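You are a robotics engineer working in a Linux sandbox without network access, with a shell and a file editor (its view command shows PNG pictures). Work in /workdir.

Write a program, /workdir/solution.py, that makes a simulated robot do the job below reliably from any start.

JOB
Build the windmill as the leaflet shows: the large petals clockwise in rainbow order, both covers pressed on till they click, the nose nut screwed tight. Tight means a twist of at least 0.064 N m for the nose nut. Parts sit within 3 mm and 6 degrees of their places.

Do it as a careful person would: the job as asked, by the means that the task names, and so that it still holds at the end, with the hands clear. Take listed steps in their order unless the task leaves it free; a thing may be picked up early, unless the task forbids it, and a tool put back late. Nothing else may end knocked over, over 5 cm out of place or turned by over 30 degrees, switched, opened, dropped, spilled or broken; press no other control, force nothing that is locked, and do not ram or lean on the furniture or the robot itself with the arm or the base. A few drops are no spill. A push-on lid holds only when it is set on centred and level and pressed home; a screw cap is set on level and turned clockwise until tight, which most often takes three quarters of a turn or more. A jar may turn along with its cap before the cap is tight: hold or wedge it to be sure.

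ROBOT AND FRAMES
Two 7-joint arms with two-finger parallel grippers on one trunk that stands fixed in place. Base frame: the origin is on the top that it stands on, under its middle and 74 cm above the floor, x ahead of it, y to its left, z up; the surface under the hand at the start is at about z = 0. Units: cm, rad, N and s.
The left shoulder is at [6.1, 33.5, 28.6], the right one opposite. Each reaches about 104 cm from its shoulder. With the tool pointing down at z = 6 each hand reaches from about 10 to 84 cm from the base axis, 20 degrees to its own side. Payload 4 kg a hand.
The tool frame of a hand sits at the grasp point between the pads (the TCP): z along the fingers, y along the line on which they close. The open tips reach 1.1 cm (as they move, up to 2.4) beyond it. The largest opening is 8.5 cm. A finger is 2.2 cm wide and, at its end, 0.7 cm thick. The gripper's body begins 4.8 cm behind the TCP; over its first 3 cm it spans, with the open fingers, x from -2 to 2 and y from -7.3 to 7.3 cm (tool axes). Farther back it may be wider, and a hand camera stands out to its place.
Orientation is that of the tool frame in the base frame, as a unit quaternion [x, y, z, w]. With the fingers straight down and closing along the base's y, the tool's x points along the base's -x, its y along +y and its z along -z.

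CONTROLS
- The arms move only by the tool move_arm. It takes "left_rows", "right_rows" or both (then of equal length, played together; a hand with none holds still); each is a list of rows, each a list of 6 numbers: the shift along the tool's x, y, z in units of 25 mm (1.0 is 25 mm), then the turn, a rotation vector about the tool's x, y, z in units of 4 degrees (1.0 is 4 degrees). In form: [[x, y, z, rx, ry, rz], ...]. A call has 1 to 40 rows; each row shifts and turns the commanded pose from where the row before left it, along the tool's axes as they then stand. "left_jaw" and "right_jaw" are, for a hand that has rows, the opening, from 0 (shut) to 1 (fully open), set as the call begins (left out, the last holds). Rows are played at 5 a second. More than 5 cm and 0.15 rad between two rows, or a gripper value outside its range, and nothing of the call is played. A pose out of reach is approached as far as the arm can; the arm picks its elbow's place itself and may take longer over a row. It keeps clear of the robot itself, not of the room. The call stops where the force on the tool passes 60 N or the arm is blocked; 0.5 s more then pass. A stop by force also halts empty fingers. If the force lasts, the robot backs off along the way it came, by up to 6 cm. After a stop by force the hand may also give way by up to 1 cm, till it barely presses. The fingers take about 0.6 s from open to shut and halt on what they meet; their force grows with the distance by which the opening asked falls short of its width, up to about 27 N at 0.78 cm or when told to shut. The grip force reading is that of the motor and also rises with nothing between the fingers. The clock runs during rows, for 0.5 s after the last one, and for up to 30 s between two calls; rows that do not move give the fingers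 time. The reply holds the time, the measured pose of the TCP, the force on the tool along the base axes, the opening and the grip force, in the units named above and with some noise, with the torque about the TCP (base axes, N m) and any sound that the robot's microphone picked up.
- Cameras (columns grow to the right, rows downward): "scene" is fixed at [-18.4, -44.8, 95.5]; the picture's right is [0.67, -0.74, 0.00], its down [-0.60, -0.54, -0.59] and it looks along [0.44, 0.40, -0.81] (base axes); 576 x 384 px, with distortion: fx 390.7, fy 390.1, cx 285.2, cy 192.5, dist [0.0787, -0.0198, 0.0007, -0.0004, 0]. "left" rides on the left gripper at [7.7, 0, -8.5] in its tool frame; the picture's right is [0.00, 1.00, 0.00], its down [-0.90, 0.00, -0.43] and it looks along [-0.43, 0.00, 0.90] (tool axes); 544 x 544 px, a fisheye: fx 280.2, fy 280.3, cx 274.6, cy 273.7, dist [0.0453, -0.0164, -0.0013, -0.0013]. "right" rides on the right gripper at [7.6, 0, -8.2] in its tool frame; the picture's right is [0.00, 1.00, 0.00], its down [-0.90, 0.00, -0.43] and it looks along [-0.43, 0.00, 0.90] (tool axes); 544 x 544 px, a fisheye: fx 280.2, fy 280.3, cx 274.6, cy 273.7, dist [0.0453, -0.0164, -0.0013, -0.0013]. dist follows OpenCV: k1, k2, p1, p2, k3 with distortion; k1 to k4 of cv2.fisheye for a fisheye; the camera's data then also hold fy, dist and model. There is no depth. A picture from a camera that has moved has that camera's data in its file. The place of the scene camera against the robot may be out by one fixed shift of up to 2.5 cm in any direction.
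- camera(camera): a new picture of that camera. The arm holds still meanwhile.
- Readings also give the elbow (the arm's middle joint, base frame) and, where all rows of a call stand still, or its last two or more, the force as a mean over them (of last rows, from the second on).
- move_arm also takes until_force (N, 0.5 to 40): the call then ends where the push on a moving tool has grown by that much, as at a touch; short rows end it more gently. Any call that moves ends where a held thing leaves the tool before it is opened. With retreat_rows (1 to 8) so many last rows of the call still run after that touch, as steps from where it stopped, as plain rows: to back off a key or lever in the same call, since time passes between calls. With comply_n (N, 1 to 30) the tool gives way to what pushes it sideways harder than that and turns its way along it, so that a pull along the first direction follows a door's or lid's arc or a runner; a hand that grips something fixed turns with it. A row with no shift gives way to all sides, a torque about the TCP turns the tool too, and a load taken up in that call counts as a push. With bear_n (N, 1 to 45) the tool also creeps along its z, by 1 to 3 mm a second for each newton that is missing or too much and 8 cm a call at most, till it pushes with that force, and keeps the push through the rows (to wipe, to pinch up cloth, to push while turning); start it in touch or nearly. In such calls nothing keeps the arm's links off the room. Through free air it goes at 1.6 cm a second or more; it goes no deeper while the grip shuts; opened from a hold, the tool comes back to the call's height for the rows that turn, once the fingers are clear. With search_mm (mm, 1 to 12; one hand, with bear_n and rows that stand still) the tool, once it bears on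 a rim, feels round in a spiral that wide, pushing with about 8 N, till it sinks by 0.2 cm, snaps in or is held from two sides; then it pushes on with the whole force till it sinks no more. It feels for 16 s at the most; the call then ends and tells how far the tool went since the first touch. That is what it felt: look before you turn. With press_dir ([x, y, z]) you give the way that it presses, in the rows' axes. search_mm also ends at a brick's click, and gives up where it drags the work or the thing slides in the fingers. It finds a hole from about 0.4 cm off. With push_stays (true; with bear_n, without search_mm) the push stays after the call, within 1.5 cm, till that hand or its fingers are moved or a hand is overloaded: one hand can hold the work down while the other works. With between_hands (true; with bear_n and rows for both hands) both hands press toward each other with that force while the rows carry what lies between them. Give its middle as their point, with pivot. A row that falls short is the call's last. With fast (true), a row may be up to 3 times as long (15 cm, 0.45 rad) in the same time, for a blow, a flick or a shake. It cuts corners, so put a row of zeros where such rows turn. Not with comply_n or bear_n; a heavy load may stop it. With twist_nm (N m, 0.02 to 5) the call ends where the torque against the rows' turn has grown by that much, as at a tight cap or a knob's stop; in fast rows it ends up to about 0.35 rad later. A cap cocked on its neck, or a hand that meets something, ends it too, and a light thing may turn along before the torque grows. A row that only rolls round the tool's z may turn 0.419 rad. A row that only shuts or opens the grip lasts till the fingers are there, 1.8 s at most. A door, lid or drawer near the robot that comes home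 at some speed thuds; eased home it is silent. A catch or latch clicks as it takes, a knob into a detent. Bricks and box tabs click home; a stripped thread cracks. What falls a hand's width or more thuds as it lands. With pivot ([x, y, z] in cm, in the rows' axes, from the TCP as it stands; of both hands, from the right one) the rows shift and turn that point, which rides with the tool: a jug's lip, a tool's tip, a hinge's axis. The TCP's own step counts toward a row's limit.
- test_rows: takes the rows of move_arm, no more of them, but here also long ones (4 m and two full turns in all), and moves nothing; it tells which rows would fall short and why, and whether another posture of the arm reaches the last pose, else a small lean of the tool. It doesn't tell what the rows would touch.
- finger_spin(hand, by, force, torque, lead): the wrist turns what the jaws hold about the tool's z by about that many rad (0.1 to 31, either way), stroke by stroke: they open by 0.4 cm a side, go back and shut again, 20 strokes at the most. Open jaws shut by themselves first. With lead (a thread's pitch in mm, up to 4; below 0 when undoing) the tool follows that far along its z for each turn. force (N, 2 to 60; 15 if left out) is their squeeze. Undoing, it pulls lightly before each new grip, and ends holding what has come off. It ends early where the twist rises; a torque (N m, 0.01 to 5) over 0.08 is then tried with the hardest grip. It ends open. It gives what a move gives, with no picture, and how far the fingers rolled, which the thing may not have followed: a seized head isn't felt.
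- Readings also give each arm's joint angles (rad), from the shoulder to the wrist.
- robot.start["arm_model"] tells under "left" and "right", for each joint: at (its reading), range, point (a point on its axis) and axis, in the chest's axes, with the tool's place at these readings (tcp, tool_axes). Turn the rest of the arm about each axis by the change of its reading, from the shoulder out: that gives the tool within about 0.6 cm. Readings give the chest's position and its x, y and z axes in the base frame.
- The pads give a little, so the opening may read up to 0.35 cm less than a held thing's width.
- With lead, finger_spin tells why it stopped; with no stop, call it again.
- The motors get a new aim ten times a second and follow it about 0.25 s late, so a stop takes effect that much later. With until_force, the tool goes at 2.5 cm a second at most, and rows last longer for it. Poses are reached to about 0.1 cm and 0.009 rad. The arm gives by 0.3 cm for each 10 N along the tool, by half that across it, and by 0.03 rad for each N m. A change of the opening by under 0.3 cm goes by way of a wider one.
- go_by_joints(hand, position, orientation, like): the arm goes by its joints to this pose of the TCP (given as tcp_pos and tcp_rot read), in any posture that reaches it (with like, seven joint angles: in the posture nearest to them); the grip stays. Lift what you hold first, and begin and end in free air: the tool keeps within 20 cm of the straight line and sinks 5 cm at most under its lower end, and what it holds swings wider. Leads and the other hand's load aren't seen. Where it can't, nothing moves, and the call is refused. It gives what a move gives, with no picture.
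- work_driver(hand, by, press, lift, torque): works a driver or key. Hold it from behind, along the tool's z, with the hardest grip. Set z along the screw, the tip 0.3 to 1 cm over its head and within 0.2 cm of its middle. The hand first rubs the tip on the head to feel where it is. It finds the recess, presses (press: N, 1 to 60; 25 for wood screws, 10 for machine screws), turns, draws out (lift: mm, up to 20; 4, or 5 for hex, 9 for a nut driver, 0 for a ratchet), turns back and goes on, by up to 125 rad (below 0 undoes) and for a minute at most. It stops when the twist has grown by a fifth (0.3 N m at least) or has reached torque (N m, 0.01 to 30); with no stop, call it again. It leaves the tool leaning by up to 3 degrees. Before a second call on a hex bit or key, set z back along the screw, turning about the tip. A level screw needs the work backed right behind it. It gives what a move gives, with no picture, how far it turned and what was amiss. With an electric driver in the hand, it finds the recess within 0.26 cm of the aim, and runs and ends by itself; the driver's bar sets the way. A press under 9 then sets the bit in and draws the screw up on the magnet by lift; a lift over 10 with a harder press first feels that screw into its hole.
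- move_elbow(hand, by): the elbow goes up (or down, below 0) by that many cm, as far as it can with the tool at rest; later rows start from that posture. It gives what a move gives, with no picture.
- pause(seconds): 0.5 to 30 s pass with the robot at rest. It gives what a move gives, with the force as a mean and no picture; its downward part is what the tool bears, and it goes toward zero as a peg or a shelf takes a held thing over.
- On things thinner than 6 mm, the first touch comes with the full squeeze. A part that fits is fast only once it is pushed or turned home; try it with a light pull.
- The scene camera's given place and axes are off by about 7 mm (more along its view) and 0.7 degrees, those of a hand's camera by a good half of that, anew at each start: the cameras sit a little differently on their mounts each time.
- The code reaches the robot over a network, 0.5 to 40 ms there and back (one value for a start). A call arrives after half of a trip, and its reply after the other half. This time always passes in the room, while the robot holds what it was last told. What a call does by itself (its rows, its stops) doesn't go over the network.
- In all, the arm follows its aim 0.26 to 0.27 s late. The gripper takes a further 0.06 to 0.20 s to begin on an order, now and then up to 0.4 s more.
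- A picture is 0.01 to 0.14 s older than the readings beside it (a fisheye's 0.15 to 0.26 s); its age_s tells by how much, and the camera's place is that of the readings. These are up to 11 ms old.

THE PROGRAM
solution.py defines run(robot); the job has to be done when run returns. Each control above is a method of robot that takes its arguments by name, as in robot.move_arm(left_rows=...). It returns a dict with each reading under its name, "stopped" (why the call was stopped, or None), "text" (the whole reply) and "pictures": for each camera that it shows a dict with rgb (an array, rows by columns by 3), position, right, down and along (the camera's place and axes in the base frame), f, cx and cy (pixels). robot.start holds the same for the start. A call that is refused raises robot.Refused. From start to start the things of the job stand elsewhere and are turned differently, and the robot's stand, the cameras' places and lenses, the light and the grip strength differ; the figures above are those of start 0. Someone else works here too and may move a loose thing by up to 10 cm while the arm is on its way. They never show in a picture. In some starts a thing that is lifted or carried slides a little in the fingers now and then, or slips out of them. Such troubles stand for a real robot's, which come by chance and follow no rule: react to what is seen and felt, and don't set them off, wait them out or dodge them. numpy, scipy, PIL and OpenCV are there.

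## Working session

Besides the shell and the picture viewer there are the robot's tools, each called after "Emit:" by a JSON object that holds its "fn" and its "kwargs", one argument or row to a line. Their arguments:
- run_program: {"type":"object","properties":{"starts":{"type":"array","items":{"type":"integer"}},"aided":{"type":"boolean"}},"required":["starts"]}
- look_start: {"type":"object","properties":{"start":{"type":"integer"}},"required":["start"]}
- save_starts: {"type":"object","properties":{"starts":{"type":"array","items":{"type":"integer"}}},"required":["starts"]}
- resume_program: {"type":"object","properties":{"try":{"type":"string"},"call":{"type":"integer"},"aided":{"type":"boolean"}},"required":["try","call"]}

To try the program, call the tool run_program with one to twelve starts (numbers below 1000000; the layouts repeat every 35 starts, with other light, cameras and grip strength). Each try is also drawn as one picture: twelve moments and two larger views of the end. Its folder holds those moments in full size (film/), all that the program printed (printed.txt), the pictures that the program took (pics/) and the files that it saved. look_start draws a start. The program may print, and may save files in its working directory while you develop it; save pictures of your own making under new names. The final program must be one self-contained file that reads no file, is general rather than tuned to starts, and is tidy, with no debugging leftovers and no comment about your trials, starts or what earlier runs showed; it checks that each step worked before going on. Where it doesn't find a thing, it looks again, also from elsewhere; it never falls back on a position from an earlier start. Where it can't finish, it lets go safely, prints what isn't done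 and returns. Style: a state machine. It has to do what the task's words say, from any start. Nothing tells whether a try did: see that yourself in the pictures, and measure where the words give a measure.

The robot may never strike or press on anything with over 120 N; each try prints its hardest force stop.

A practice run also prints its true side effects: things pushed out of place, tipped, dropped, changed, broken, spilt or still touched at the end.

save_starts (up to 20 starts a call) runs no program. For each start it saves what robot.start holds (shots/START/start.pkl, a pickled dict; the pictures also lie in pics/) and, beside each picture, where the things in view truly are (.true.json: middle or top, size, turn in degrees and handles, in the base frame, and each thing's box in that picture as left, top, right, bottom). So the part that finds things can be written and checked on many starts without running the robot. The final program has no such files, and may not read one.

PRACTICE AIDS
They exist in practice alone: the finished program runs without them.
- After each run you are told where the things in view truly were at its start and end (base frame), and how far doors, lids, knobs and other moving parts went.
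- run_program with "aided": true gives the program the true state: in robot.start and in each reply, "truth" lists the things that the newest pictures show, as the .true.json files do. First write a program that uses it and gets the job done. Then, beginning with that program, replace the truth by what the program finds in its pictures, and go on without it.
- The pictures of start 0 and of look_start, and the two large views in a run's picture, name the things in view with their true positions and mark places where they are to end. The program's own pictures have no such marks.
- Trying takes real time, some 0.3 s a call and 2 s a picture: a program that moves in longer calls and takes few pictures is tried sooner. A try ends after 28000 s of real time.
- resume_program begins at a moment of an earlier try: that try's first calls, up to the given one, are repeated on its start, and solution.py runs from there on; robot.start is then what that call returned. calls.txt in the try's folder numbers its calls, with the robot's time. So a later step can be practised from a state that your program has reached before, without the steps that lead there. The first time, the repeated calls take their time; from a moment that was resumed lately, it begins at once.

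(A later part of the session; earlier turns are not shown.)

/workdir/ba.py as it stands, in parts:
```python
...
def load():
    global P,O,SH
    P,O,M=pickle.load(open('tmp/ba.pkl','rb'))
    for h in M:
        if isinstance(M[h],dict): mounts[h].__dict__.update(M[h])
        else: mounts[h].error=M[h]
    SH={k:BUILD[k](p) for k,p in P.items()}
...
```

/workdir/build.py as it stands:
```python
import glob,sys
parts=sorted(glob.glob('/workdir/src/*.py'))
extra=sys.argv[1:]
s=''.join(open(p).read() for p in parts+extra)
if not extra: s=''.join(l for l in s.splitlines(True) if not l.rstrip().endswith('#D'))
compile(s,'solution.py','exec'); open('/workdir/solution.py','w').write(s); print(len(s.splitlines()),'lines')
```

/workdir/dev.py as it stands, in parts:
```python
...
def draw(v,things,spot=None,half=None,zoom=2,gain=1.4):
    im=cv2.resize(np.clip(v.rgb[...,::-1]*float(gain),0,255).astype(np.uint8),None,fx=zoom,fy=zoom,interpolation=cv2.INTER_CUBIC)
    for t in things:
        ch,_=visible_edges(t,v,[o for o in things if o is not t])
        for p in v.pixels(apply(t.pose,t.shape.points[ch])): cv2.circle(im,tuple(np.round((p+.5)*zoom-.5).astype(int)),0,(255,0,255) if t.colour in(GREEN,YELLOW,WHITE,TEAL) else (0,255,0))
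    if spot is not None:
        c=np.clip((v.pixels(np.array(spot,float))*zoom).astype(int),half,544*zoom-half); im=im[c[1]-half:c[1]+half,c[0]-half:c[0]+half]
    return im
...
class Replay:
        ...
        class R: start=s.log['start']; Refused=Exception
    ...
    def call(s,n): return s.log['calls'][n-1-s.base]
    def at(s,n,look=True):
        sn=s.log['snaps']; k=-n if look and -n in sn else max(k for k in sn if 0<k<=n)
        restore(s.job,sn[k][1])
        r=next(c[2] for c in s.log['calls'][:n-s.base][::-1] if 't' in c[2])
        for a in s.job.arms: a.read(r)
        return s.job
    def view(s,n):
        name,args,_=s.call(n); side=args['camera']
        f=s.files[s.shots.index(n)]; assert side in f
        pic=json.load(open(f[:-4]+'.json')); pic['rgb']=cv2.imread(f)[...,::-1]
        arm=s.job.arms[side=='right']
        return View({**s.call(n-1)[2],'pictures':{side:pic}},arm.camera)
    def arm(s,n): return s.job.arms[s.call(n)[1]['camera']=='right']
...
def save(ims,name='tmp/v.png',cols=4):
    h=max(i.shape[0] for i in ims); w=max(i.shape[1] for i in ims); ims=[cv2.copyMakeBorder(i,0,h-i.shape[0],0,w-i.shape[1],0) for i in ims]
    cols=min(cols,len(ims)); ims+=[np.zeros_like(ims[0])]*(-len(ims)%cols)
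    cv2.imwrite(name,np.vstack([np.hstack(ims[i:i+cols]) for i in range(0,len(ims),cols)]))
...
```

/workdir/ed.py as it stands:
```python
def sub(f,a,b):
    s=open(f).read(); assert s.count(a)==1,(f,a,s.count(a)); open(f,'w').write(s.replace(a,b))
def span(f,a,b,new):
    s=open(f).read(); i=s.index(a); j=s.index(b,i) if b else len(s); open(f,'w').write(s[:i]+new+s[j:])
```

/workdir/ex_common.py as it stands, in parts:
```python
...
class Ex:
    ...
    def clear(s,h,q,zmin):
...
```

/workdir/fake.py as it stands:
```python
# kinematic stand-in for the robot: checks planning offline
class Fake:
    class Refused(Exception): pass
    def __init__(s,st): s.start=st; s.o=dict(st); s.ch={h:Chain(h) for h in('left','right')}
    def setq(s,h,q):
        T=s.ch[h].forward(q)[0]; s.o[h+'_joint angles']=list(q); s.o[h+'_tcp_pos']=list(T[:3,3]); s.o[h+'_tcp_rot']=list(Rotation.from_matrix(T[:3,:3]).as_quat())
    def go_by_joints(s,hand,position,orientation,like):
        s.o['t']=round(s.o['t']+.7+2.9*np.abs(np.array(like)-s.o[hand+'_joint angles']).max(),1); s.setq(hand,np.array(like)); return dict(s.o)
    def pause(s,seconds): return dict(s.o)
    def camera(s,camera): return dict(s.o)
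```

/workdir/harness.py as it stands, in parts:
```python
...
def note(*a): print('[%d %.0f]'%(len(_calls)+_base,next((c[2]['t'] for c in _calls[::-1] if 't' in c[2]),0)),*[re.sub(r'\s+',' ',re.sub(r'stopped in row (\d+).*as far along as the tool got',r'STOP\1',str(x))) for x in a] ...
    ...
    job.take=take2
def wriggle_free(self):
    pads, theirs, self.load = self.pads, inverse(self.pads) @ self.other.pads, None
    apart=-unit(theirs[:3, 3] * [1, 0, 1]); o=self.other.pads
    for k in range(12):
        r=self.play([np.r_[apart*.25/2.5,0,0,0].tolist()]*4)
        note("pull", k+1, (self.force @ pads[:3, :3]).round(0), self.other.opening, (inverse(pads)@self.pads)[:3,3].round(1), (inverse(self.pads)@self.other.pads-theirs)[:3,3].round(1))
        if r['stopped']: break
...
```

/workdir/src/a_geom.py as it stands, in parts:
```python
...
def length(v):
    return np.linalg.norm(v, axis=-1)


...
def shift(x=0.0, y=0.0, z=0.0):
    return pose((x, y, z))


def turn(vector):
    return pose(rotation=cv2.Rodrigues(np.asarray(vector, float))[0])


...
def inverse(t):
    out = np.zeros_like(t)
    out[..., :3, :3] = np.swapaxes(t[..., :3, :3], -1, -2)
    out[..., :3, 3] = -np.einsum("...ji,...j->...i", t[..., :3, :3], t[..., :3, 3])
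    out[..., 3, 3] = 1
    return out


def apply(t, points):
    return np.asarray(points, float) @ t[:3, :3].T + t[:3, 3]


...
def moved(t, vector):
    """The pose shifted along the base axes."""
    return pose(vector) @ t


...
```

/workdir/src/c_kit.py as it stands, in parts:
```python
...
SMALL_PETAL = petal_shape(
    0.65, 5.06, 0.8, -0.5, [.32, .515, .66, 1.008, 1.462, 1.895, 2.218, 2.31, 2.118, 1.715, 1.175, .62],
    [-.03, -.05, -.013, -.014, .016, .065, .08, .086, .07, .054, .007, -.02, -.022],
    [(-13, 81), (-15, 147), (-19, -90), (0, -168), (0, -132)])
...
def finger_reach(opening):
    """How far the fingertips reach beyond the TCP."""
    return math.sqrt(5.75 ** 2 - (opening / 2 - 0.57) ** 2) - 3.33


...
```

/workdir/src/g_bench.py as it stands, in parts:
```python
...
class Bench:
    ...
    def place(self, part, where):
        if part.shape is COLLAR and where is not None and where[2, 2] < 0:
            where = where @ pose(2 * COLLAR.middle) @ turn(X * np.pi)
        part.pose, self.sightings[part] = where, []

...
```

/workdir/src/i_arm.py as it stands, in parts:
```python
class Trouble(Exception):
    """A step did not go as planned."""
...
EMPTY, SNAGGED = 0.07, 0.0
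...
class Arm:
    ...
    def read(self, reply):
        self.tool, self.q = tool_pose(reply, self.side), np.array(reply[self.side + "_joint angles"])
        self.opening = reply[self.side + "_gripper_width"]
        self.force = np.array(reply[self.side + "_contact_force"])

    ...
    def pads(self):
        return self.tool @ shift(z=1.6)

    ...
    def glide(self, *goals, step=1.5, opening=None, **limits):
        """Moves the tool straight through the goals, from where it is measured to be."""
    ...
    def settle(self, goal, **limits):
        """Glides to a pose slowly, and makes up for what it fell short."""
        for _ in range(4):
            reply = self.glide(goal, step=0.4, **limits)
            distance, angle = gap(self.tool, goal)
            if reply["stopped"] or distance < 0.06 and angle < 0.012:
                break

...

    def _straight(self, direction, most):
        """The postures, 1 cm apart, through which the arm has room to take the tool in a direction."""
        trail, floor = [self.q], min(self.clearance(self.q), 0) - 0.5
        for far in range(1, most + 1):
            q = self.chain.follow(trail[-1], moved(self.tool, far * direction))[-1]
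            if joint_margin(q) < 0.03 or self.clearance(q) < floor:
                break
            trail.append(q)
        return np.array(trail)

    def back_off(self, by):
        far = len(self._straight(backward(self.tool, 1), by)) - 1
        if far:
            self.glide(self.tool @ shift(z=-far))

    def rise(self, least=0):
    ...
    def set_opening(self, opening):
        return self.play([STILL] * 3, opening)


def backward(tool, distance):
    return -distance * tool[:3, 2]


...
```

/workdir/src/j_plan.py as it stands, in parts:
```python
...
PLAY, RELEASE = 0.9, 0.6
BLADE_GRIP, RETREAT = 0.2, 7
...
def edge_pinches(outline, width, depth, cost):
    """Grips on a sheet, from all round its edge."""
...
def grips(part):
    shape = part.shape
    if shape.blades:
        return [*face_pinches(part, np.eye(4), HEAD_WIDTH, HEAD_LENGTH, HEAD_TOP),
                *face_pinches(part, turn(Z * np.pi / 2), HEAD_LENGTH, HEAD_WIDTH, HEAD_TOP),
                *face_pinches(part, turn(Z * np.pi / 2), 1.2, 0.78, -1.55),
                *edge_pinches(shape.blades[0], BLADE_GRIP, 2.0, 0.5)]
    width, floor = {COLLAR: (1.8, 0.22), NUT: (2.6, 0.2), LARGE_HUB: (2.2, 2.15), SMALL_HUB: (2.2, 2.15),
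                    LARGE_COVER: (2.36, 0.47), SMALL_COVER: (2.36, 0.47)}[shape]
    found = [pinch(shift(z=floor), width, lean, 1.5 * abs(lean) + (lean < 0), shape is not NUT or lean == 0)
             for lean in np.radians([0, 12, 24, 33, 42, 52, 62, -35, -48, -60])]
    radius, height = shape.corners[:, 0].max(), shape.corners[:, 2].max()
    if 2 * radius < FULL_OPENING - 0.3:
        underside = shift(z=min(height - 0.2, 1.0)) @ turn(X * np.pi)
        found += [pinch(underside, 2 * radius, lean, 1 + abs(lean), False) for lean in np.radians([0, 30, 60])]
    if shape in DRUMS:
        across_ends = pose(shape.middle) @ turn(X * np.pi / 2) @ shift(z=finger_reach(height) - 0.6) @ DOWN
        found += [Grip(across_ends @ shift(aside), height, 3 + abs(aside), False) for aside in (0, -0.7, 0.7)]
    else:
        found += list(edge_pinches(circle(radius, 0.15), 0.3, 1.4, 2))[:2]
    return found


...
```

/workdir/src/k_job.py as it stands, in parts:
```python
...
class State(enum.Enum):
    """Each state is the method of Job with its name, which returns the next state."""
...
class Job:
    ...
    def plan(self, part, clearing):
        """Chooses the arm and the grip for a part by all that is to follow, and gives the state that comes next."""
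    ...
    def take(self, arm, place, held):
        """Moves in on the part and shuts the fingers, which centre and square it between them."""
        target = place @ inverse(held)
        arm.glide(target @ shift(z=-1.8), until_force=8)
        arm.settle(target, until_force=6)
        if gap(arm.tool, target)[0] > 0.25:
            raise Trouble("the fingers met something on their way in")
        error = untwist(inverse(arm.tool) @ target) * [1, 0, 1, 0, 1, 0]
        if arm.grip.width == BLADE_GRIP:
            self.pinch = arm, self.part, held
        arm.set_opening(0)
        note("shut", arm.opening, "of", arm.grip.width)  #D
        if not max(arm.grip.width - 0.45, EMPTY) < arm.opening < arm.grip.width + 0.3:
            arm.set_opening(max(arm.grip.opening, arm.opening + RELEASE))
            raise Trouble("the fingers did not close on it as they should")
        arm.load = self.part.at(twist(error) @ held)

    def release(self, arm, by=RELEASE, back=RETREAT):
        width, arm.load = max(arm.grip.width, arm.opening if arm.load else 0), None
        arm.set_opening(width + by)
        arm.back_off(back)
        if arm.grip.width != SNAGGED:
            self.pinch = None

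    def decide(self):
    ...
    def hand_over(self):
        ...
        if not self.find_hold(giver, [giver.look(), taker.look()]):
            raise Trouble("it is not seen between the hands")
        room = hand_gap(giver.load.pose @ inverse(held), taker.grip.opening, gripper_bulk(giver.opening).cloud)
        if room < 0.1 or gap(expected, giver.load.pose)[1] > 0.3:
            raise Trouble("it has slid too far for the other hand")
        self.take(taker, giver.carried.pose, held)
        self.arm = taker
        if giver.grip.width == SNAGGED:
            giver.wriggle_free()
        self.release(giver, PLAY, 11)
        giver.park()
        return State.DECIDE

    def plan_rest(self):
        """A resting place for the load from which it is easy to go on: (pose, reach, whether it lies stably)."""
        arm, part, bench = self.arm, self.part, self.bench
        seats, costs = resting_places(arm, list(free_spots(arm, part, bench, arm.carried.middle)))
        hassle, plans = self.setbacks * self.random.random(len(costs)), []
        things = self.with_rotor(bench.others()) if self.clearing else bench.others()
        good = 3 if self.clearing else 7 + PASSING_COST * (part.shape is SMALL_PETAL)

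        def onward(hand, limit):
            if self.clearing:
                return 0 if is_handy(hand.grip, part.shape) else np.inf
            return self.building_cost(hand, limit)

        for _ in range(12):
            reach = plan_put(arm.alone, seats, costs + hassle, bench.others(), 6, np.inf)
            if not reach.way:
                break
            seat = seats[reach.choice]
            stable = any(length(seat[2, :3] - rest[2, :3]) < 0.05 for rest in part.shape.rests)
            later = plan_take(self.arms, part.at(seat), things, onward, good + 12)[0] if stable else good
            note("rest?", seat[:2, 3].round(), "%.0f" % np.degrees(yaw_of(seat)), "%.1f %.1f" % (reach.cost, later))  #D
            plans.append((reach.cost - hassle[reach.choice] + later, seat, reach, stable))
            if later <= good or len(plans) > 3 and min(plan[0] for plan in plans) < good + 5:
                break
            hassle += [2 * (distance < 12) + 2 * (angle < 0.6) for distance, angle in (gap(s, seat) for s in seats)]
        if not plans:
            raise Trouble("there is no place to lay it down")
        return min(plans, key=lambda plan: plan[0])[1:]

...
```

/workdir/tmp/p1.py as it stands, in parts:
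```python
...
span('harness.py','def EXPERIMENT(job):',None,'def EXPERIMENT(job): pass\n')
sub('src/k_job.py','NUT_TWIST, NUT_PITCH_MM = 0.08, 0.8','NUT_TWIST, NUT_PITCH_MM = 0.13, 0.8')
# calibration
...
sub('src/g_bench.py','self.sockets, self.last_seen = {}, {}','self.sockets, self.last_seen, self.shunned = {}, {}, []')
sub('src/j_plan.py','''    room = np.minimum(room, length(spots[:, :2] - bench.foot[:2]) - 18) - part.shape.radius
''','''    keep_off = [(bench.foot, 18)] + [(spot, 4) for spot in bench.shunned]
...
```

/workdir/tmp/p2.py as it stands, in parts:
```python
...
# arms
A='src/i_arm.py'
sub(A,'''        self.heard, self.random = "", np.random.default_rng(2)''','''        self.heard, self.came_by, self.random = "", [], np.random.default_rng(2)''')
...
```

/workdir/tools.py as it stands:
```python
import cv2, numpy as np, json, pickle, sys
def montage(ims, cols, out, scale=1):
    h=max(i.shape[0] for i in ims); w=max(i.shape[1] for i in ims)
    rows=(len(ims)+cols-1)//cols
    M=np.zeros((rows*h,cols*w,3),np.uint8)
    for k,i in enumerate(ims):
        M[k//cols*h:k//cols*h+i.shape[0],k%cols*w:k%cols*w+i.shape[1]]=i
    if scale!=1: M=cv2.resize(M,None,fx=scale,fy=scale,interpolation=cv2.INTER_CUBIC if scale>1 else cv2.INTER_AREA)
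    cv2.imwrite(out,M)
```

```bash
cd /workdir; grep -v "rest?\|CHOOSE\|confirm\|LAY_DOWN" runs/037_start35/notes.txt | cut -c1-160 | head -70 | tail -n +6
```

```text
[547 758] find_hold 2 0.59 [ 0.05 -0.01 -0.03 0.03 -0.01 0.02]
[553 765] shut 1.24 of 1.17
[554 766] pull 1 [ 5. -0. 4.] 1.24 [-0.5 -0.1 -0.5] [-0. 0. 0.]
[555 768] pull 2 [ 9. -1. 9.] 1.24 [-1.1 -0.1 -1.1] [0. 0. 0.]
[556 769] pull 3 [13. 0. 12.] 1.24 [-1.6 -0.1 -1.5] [-0. 0. 0.]
[557 770] pull 4 [16. 0. 18.] 1.24 [-2.1 -0.1 -2. ] [0. 0.1 0. ]
[558 772] pull 5 [21. 1. 21.] 1.24 [-2.6 -0.2 -2.6] [0. 0.1 0.1]
[559 773] pull 6 [24. 2. 26.] 1.24 [-3.2 -0.2 -3.1] [0.1 0.1 0.1]
[560 774] pull 7 [28. 2. 30.] 1.24 [-3.7 -0.2 -3.5] [0.1 0.1 0.1]
[561 776] pull 8 [29. 1. 35.] 1.19 [-4.2 -0.1 -4. ] [0.2 0.1 0.1]
[562 777] pull 9 [32. -1. 40.] 1.19 [-4.6 -0.1 -4.5] [0.2 0. 0.2]
[563 778] ! move_arm ['stopped in row 4 (left hand): the held thing left the tool; the commanded pose is now the measured one']
[563 778] TROUBLE it has slipped out of the fingers
[563 778] RECOVER
[563 778] CHECK_FINGERS
[571 794] find_hold 2 0.24 [-0.04 0.04 0.27 -0.06 -0.15 -0. ]
[571 794] find_hold 2 0.09 [ 0.15 -0.02 -0.22 0.02 -0. -0.01]
[571 794] find_hold 2 0.61 [ 0.05 -0.05 0.08 -0. -0.02 0.01]
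[571 794] HAND_OVER
[579 811] find_hold 2 0.57 [ 0.25 0.03 -0.02 0.01 -0.04 0. ]
[585 818] shut 1.28 of 1.17
[586 819] pull 1 [7. 1. 5.] 1.28 [-0.4 0. -0.5] [0. 0. 0.]
[587 821] pull 2 [13. 2. 13.] 1.28 [-0.9 0.1 -1. ] [0. 0.1 0. ]
[588 822] pull 3 [18. 2. 22.] 1.28 [-1.4 0.1 -1.5] [0. 0.1 0.1]
[589 823] pull 4 [22. 3. 27.] 1.28 [-2. 0.1 -2. ] [0.1 0.2 0.1]
[590 825] pull 5 [22. 3. 30.] 1.24 [-2.8 0.1 -2.6] [0.1 0.2 0.1]
[591 826] pull 6 [20. 3. 35.] 1.24 [-3.5 0. -3.2] [0.1 0.2 0.1]
[592 827] pull 7 [19. 2. 36.] 1.21 [-4.3 -0. -3.8] [0.2 0.2 0.2]
[593 829] pull 8 [19. 0. 41.] 1.23 [-5. -0.1 -4.4] [0.2 0.2 0.2]
[594 830] ! move_arm ['stopped in row 3 (left hand): the arm was blocked; the commanded pose is now the measured one']
[594 830] pull 9 [ 0. 0. -0.] 1.2 [-5.2 -0.1 -4.5] [0.2 0.2 0.3]
[596 833] ! move_arm ['stopped in row 7 (left hand): the held thing left the tool; the commanded pose is now the measured one']
[596 833] TROUBLE it has slipped out of the fingers
[596 833] RECOVER
[596 833] CHECK_FINGERS
[603 846] find_hold 2 0.29 [ 0.05 0.06 0.52 -0.05 0.61 -0.05]
[603 846] find_hold 2 0.34 [ 1.29 0.05 0.87 -0.02 0.41 -0.01]
[603 846] find_hold 2 0.28 [ 0.9 0.12 1.25 -0. -0.46 0.04]
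[603 846] SEARCH
[603 846] stop
[603 846] real 159 cpu 5 MB 227
```

```bash
cd /workdir && cat > tmp/e1.py <<'E'
from ed import *
f='src/i_arm.py'
span(f,'    def wriggle_free(','    def _straight(','')
sub(f,'''    def back_off(self, by):
        far = len(self._straight(backward(self.tool, 1), by)) - 1
        if far:
            self.glide(self.tool @ shift(z=-far))
''','''    def back_off(self, by, slant=0.0, step=1.5):
        """Draws the tool back as far as there is room; tells whether something stopped it."""
        direction = backward(self.tool @ turn(Y * slant), 1)
        far = len(self._straight(direction, by)) - 1
        return bool(far and self.glide(moved(self.tool, far * direction), step=step)["stopped"])
''')
f='src/k_job.py'
sub(f,'''            giver.wriggle_free()
''','''            self.pull_off(giver, taker)
''')
sub(f,'''    def plan_rest(self):''','''    def pull_off(self, giver, taker):
        """Frees a snagged blade. A slanting pull levers it off the finger more easily than a straight one."""
        across, _, ahead = apply(inverse(giver.pads), taker.pads[:3, 3])
        giver.load = None
        if giver.back_off(11, math.atan2(across, ahead) - math.copysign(0.8, across), step=0.5) or length(giver.force) > 6:
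            self.release(taker, PLAY)
            raise Trouble("it is still snagged on a finger")

    def plan_rest(self):''')
sub(f,'''        if arm.grip.width != SNAGGED:
            self.pinch = None
''','''        if arm.grip.width == BLADE_GRIP:
            self.pinch = None
''')
sub(f,'''        self.release(giver, PLAY, 11)
''','''        self.release(giver, PLAY, 11)
        self.pinch = None
''')
f='src/j_plan.py'
sub(f,'BLADE_GRIP, 2.0, 0.5)','BLADE_GRIP, 1.2, 0.5)')
E
PYTHONPATH=. python3 tmp/e1.py; grep -n "def pinch" -A9 src/j_plan.py | tail -5; cp tmp/harness_base.py harness.py && cat >> harness.py <<'E'
RESUMES=[('032_start35',35)]
def STOP(job,name): return len(_calls)>1500 or job.tunnels>=3 and name=='CHOOSE' and not job.pinch
def EXPERIMENT(job):
    rnd=np.random.default_rng(1); job.tunnels=0; turn_=[0]; take=job.take
    def choose():
        if STOP(job,'CHOOSE'): return None
        if job.pinch: return State.CHECK_FINGERS
        job.part=job.bench.parts[11+turn_[0]%2]
        job.attempts.clear()
        if job.part.pose is None: return State.SEARCH
        turn_[0]+=1
        return job.plan(job.part,True)
    job.choose=choose
    def take2(arm,place,held):
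        if arm.grip.width!=BLADE_GRIP: return take(arm,place,held)
        target=place@inverse(held); up=target[:3,1]*np.sign(target[2,1])
        arm.glide(target@shift(z=-1.8),until_force=8); arm.settle(target,until_force=6)
        out=[]
        for bias in (.12,.12,.2,.2,.3,.3,.15,.15,.1,.1):
            arm.glide(moved(target,bias*up))
            arm.set_opening(0); out.append(arm.opening)
            if arm.opening<EMPTY: break
            arm.set_opening(arm.grip.opening)
        note('tries',out)
        if arm.opening<EMPTY:
            job.tunnels+=1
            job.pinch=arm,job.part,held; arm.set_opening(arm.grip.opening)
            raise Trouble('tunnel')
        return take(arm,place,held)
    job.take=take2
E
python3 build.py harness.py; cat > tmp/t48.py <<'E'
exec(open('dev.py').read())
for d in (2.0,1.2):
  for g in edge_pinches(SMALL_PETAL.blades[0],BLADE_GRIP,d,.5):
    p=apply(inverse(g.pose),SMALL_PETAL.blades[0]); dense=np.concatenate([np.linspace(a,b,10) for a,b in zip(p,np.roll(p,1,0))])
    print(d,(finger_reach(.2)-dense[np.abs(dense[:,0])<.75,2].min()).round(2),end=' | ')
  print()
E
python3 tmp/t48.py
```

```text
32-    inset = max(PAD - 1.2 * abs(lean), 0.3)
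33-    tool = frame @ shift(side * inset) @ turn(Y * lean) @ DOWN @ shift(side * PAD, 0, -finger_reach(width))
34-    return Grip(tool, width, cost, fitting)
35-
36-
2804 lines
2.0 2.0 | 2.0 2.0 | 2.0 2.06 | 2.0 2.06 | 2.0 2.13 | 2.0 2.13 | 2.0 2.1 | 2.0 2.1 | 2.0 2.0 | 2.0 2.0 | 2.0 2.0 | 2.0 2.0 | 2.0 2.0 | 2.0 2.0 | 2.0 2.0 | 2.0 2.0 | 2.0 2.0 | 2.0 2.0 | 2.0 2.0 | 2.0 2.0 | 2.0 2.0 | 2.0 2.0 | 2.0 2.0 | 2.0 2.0 | 2.0 2.0 | 2.0 2.0 | 2.0 2.0 | 2.0 2.0 | 2.0 2.0 | 2.0 2.0 | 2.0 2.0 | 2.0 2.0 | 2.0 2.0 | 2.0 2.0 | 2.0 2.0 | 2.0 2.0 | 2.0 2.0 | 2.0 2.0 | 2.0 2.0 | 2.0 2.0 | 2.0 2.0 | 2.0 2.0 | 2.0 2.1 | 2.0 2.1 | 2.0 2.13 | 2.0 2.13 | 2.0 2.06 | 2.0 2.06 | 2.0 2.0 | 2.0 2.0 | 
1.2 1.2 | 1.2 1.2 | 1.2 1.26 | 1.2 1.26 | 1.2 1.33 | 1.2 1.33 | 1.2 1.3 | 1.2 1.3 | 1.2 1.2 | 1.2 1.2 | 1.2 1.2 | 1.2 1.2 | 1.2 1.2 | 1.2 1.2 | 1.2 1.2 | 1.2 1.2 | 1.2 1.2 | 1.2 1.2 | 1.2 1.2 | 1.2 1.2 | 1.2 1.2 | 1.2 1.2 | 1.2 1.2 | 1.2 1.2 | 1.2 1.2 | 1.2 1.2 | 1.2 1.2 | 1.2 1.2 | 1.2 1.2 | 1.2 1.2 | 1.2 1.2 | 1.2 1.2 | 1.2 1.2 | 1.2 1.2 | 1.2 1.2 | 1.2 1.2 | 1.2 1.2 | 1.2 1.2 | 1.2 1.2 | 1.2 1.2 | 1.2 1.2 | 1.2 1.2 | 1.2 1.3 | 1.2 1.3 | 1.2 1.33 | 1.2 1.33 | 1.2 1.26 | 1.2 1.26 | 1.2 1.2 | 1.2 1.2 | 
```

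Emit:
{"fn": "resume_program", "kwargs": {
  "try": "032_start35",
  "call": 35
}}

```text
start 35: the program ran to its end; ended at 2280 s after 1507 calls; force stops 0; side effects: none; picture: runs/038_start35/film.png
truly, at the start (base frame, cm): axle collar middle [25.2, 1.9, 0.7], turned 125.0 degrees; large hub middle [19.7, 33.6, 2.0], turned 82.0 degrees; large petal middle [41.2, 7.5, 1.2], turned -169.0 degrees; large petal middle [8.4, -14.9, 1.2], turned 14.0 degrees; large petal middle [41.9, -26.6, 2.9], turned -90.0 degrees; large petal middle [36.2, 29.1, 1.2], turned -125.0 degrees; large petal middle [30.4, -18.0, 2.3], turned -74.0 degrees; large petal middle [17.4, 5.1, 1.2], turned 80.0 degrees; small hub middle [16.1, -41.2, 2.0], turned -1.0 degrees; small petal middle [41.6, -13.5, 1.4], turned 106.0 degrees; small petal middle [59.1, -31.5, 1.4], turned 138.0 degrees; small petal middle [53.9, -16.2, 1.4], turned -124.0 degrees; large hub cover middle [32.6, 48.1, 0.8], turned 79.0 degrees; small hub cover middle [29.9, -36.7, 0.8], turned -118.0 degrees; nose nut middle [14.3, 20.1, 0.9], turned 147.0 degrees; leaflet middle [63.5, 28.2, 13.3], turned -94.0 degrees
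truly, at the end (base frame, cm): axle collar middle [25.2, 1.9, 0.7], turned 125.0 degrees; large hub middle [19.7, 33.6, 2.0], turned 82.0 degrees; large petal middle [41.2, 7.5, 1.2], turned -169.0 degrees; large petal middle [8.4, -14.9, 1.2], turned 14.0 degrees; large petal middle [41.9, -26.6, 2.9], turned -90.0 degrees; large petal middle [36.2, 29.1, 1.2], turned -125.0 degrees; large petal middle [30.4, -18.0, 2.3], turned -74.0 degrees; large petal middle [17.4, 5.1, 1.2], turned 80.0 degrees; small hub middle [16.1, -41.2, 2.0], turned -1.0 degrees; small petal middle [41.6, -13.5, 1.4], turned 106.0 degrees; small petal middle [59.1, -20.8, 1.4], turned 149.0 degrees; small petal middle [59.1, -32.9, 1.3], turned 120.0 degrees; large hub cover middle [32.6, 48.1, 0.8], turned 79.0 degrees; small hub cover middle [29.9, -36.7, 0.8], turned -118.0 degrees; nose nut middle [14.3, 20.1, 0.9], turned 147.0 degrees; windmill stick middle [47.1, -3.0, 8.0], turned -90.0 degrees
small petal 2: tunnel
small petal 3: tunnel
```

```bash
cd /workdir; grep -v "rest\|CHOOSE\|confirm\|LAY_DOWN\|PLAN\|shut 0.1" runs/038_start35/notes.txt | cut -c1-130 | head -110
```

```text
[76 131] tries [0.17, 0.13, 0.14, 0.14, 0.17, 0.16, 0.14, 0.12, 0.11, 0.13]
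[83 140] hold [0.54 0.06 0.02] False 0.63 0.15
[131 202] tries [0.16, 0.16, 0.14, 0.12, 0.11, 0.12, 0.12, 0.12, 0.13, 0.11]
[138 210] hold [0.37 0.15 0.11] True 0.58 0.14
[144 226] find_hold 2 0.63 [ 0.1 -0. 0.25 0.07 0.09 0.01]
[151 237] SEARCH
[160 257] in seat? [0.11 0.35 0.15]
[160 257] found small petal 2 [ 58.781 -14.947 1.452] 1.42
[199 309] tries [0.15, 0.16, 0.17, 0.17, 0.14, 0.18, 0.16, 0.17, 0.15, 0.15]
[208 319] hold [0.55 0.04 0.06] False 0.64 0.14
[257 382] tries [0.15, 0.17, 0.14, 0.16, 0.16, 0.11, 0.1, 0.17, 0.12, 0.12]
[264 390] hold [0.56 0.04 0.05] False 0.59 0.16
[307 446] tries [0.16, 0.16, 0.16, 0.14, 0.15, 0.16, 0.11, 0.12, 0.0]
[308 448] TROUBLE tunnel
[308 448] RECOVER
[310 451] CHECK_FINGERS
[318 466] find_hold 2 0.17 [ 0.19 0.02 -0.03 -0.01 -0.1 -0. ]
[318 466] find_hold 2 0.11 [-0.03 0.01 -0.12 -0. 0.03 -0.01]
[318 466] find_hold 2 0.26 [ 0.34 -0. 0.16 -0.04 -0.07 -0. ]
[330 481] tries [0.01]
[331 482] TROUBLE tunnel
[331 482] RECOVER
[333 485] CHECK_FINGERS
[341 497] find_hold 2 0.22 [-1.31 -0. -1.02 0. 0.92 0.01]
[341 497] find_hold 2 0.16 [-1.05 -0.05 -1.16 -0.03 0.95 0.02]
[341 497] find_hold 2 0.15 [ 0.67 -0.03 -1.44 -0.04 0.87 0.01]
[341 497] SEARCH
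[350 518] in seat? [0.12 0.34 0.16]
[350 518] found small petal 2 [ 60.566 -28.611 1.41 ] 1.41
[350 518] found small petal 3 [ 57.728 -32.183 1.319] 2.29
[391 574] tries [0.15, 0.16, 0.15, 0.14, 0.17, 0.16, 0.13, 0.15, 0.17, 0.16]
[399 582] hold [0.57 0.03 0.06] False 0.59 0.17
[419 614] shut 1.22 of 1.2
[423 618] hold [0.73 0.05 0. ] False 0.73 1.22
[472 696] tries [0.17, 0.14, 0.16, 0.15, 0.15, 0.14, 0.14, 0.14, 0.16, 0.15]
[482 706] hold [0.35 0.15 0.1 ] True 0.57 0.17
[486 715] find_hold 2 0.60 [ 0.11 -0.02 0.18 0.05 0.04 0.01]
[504 744] shut 1.2 of 1.2
[508 748] hold [0.73 0.05 0.02] False 0.74 1.2
[558 824] tries [0.15, 0.15, 0.14, 0.13, 0.18, 0.17, 0.16, 0.17, 0.14, 0.16]
[568 834] hold [0.57 0.09 0.06] False 0.61 0.17
[589 865] shut 1.22 of 1.2
[593 869] hold [0.73 0.03 0.01] False 0.74 1.22
[641 945] tries [0.16, 0.18, 0.16, 0.16, 0.16, 0.1, 0.15, 0.19, 0.17, 0.13]
[648 953] hold [0.55 0.04 0.04] False 0.58 0.12
[667 982] shut 1.19 of 1.2
[671 986] hold [0.73 0.02 0.02] False 0.74 1.19
[721 1063] tries [0.15, 0.16, 0.18, 0.18, 0.18, 0.16, 0.14, 0.17, 0.15, 0.16]
[731 1073] hold [0.55 0.03 0.04] False 0.59 0.17
[751 1103] shut 1.22 of 1.2
[755 1107] hold [0.72 0.03 0.02] False 0.73 1.22
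[803 1182] tries [0.17, 0.15, 0.15, 0.14, 0.15, 0.16, 0.12, 0.15, 0.13, 0.15]
[810 1190] hold [0.55 0.09 0.06] False 0.61 0.18
[829 1219] shut 1.2 of 1.2
[833 1223] hold [0.73 0.03 0.02] False 0.73 1.2
[880 1298] tries [0.18, 0.14, 0.15, 0.15, 0.15, 0.18, 0.19, 0.15, 0.17, 0.15]
[890 1308] hold [0.56 0.04 0.05] False 0.59 0.16
[911 1338] shut 1.22 of 1.2
[915 1342] hold [0.73 0.04 0.01] False 0.74 1.22
[965 1419] tries [0.14, 0.18, 0.18, 0.16, 0.15, 0.13, 0.1, 0.11, 0.15, 0.16]
[972 1427] hold [0.57 0.12 0.06] False 0.58 0.18
[993 1458] shut 1.2 of 1.2
[997 1462] hold [0.73 0.02 0.01] False 0.74 1.2
[1047 1542] tries [0.16, 0.14, 0.18, 0.16, 0.16, 0.16, 0.13, 0.17, 0.15, 0.2]
[1055 1551] hold [0.55 0.13 0.07] False 0.58 0.17
[1075 1580] shut 1.21 of 1.2
[1079 1584] hold [0.73 0.06 0.02] False 0.73 1.21
[1129 1661] tries [0.16, 0.18, 0.14, 0.17, 0.15, 0.19, 0.15, 0.17, 0.16, 0.18]
[1138 1671] hold [0.25 0.01 0.01] True 0.58 0.15
[1142 1679] find_hold 2 0.61 [ 0.22 -0.01 0.15 0.05 0.03 0.01]
[1161 1708] shut 1.18 of 1.2
[1165 1712] hold [0.73 0.05 0.01] False 0.73 1.18
[1213 1788] tries [0.16, 0.15, 0.16, 0.15, 0.15, 0.13, 0.16, 0.16, 0.15, 0.13]
[1221 1798] hold [0.55 0.14 0.06] False 0.58 0.19
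[1239 1826] shut 1.19 of 1.2
[1243 1830] hold [0.73 0.04 0.02] False 0.74 1.19
[1290 1904] tries [0.18, 0.17, 0.2, 0.15, 0.13, 0.13, 0.13, 0.17, 0.17, 0.18]
[1300 1914] hold [0.57 0.14 0.06] False 0.60 0.16
[1318 1943] shut 1.19 of 1.2
[1322 1947] hold [0.73 0.01 0.02] False 0.74 1.19
[1369 2021] tries [0.17, 0.16, 0.16, 0.15, 0.15, 0.18, 0.15, 0.15, 0.17, 0.18]
[1377 2030] hold [0.57 0.03 0.04] False 0.60 0.18
[1395 2059] shut 1.19 of 1.2
[1399 2063] hold [0.72 0.05 0.02] False 0.74 1.19
[1449 2140] tries [0.17, 0.17, 0.18, 0.14, 0.16, 0.16, 0.15, 0.15, 0.13, 0.16]
[1456 2149] hold [0.55 0.08 0.06] False 0.59 0.17
[1474 2178] shut 1.23 of 1.2
[1478 2182] hold [0.74 0.01 0.02] False 0.74 1.23
[1525 2257] tries [0.14, 0.16, 0.15, 0.15, 0.17, 0.17, 0.13, 0.16, 0.17, 0.14]
[1535 2268] hold [0.57 0.13 0.04] False 0.60 0.18
[1542 2280] real 2508 cpu 276 MB 301
```

```bash
cd /workdir && cat > tmp/t47.py <<'E'
exec(open('dev.py').read())
rp=Replay('038_start35')
ns=[n for n in rp.shots if 308<n<330]; print(ns)
ims=[]
for n in ns:
    job=rp.at(n); v=rp.view(n); R=job.arms[1]
    th=[R.load.at(R.tool@shift(y=R.opening/2+.55)@R.load.pose)] if R.load else []
    ims.append(draw(v,th,(R.tool@shift(z=3))[:3,3],250,3,1.2))
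save(ims,cols=2)
for n in list(range(306,311))+list(range(326,334)):
    c=rp.call(n); r=c[2]
    print(n,c[0],[k+('=%.2f'%v if 'jaw' in k else '') for k,v in c[1].items()][:2],*[(r.get(s+'_gripper_width'),r.get(s+'_tcp_pos'),r.get(s+'_contact_force')) for s in('right',)],(r.get('stopped') or '')[:40])
E
python3 tmp/t47.py
```

```text
[312, 316, 323, 326]
306 move_arm ['right_rows'] (1.1, [57.71, -17.03, 4.7], [0.0, 0.5, -0.6]) 
307 move_arm ['right_rows', 'right_jaw=0.00'] (0.0, [57.79, -17.0, 4.91], [-0.7, -1.1, 4.4]) 
308 move_arm ['right_rows', 'right_jaw=0.13'] (1.15, [57.82, -17.02, 4.94], [0.0, -0.4, 1.7]) 
309 move_arm ['right_rows', 'right_jaw=0.24'] (2.11, [57.78, -17.03, 4.95], [0.5, -0.2, 1.5]) 
310 move_arm ['right_rows'] (2.06, [57.38, -21.37, 10.11], [-0.1, 0.1, 0.5]) 
326 camera ['camera'] (None, None, None) 
327 move_arm ['right_rows', 'until_force'] (1.26, [57.07, -31.11, 6.49], [-0.9, 2.2, 4.1]) stopped in row 2 (right hand): the force
328 move_arm ['right_rows', 'until_force'] (1.26, [57.54, -30.81, 5.82], [0.8, 0.4, 2.2]) stopped in row 5 (right hand): the force
329 move_arm ['right_rows'] (1.18, [57.55, -30.53, 4.6], [1.1, 0.0, 0.4]) 
330 move_arm ['right_rows', 'right_jaw=0.00'] (0.01, [57.61, -30.57, 4.59], [0.5, 0.1, -0.8]) 
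331 move_arm ['right_rows', 'right_jaw=0.13'] (1.07, [57.61, -30.57, 4.59], [0.1, 0.3, -0.7]) 
332 move_arm ['right_rows', 'right_jaw=0.24'] (2.0, [57.6, -30.56, 4.59], [0.1, 0.0, 0.0]) 
333 move_arm ['right_rows'] (2.0, [55.98, -34.62, 10.21], [0.3, -0.5, -0.7]) 
```

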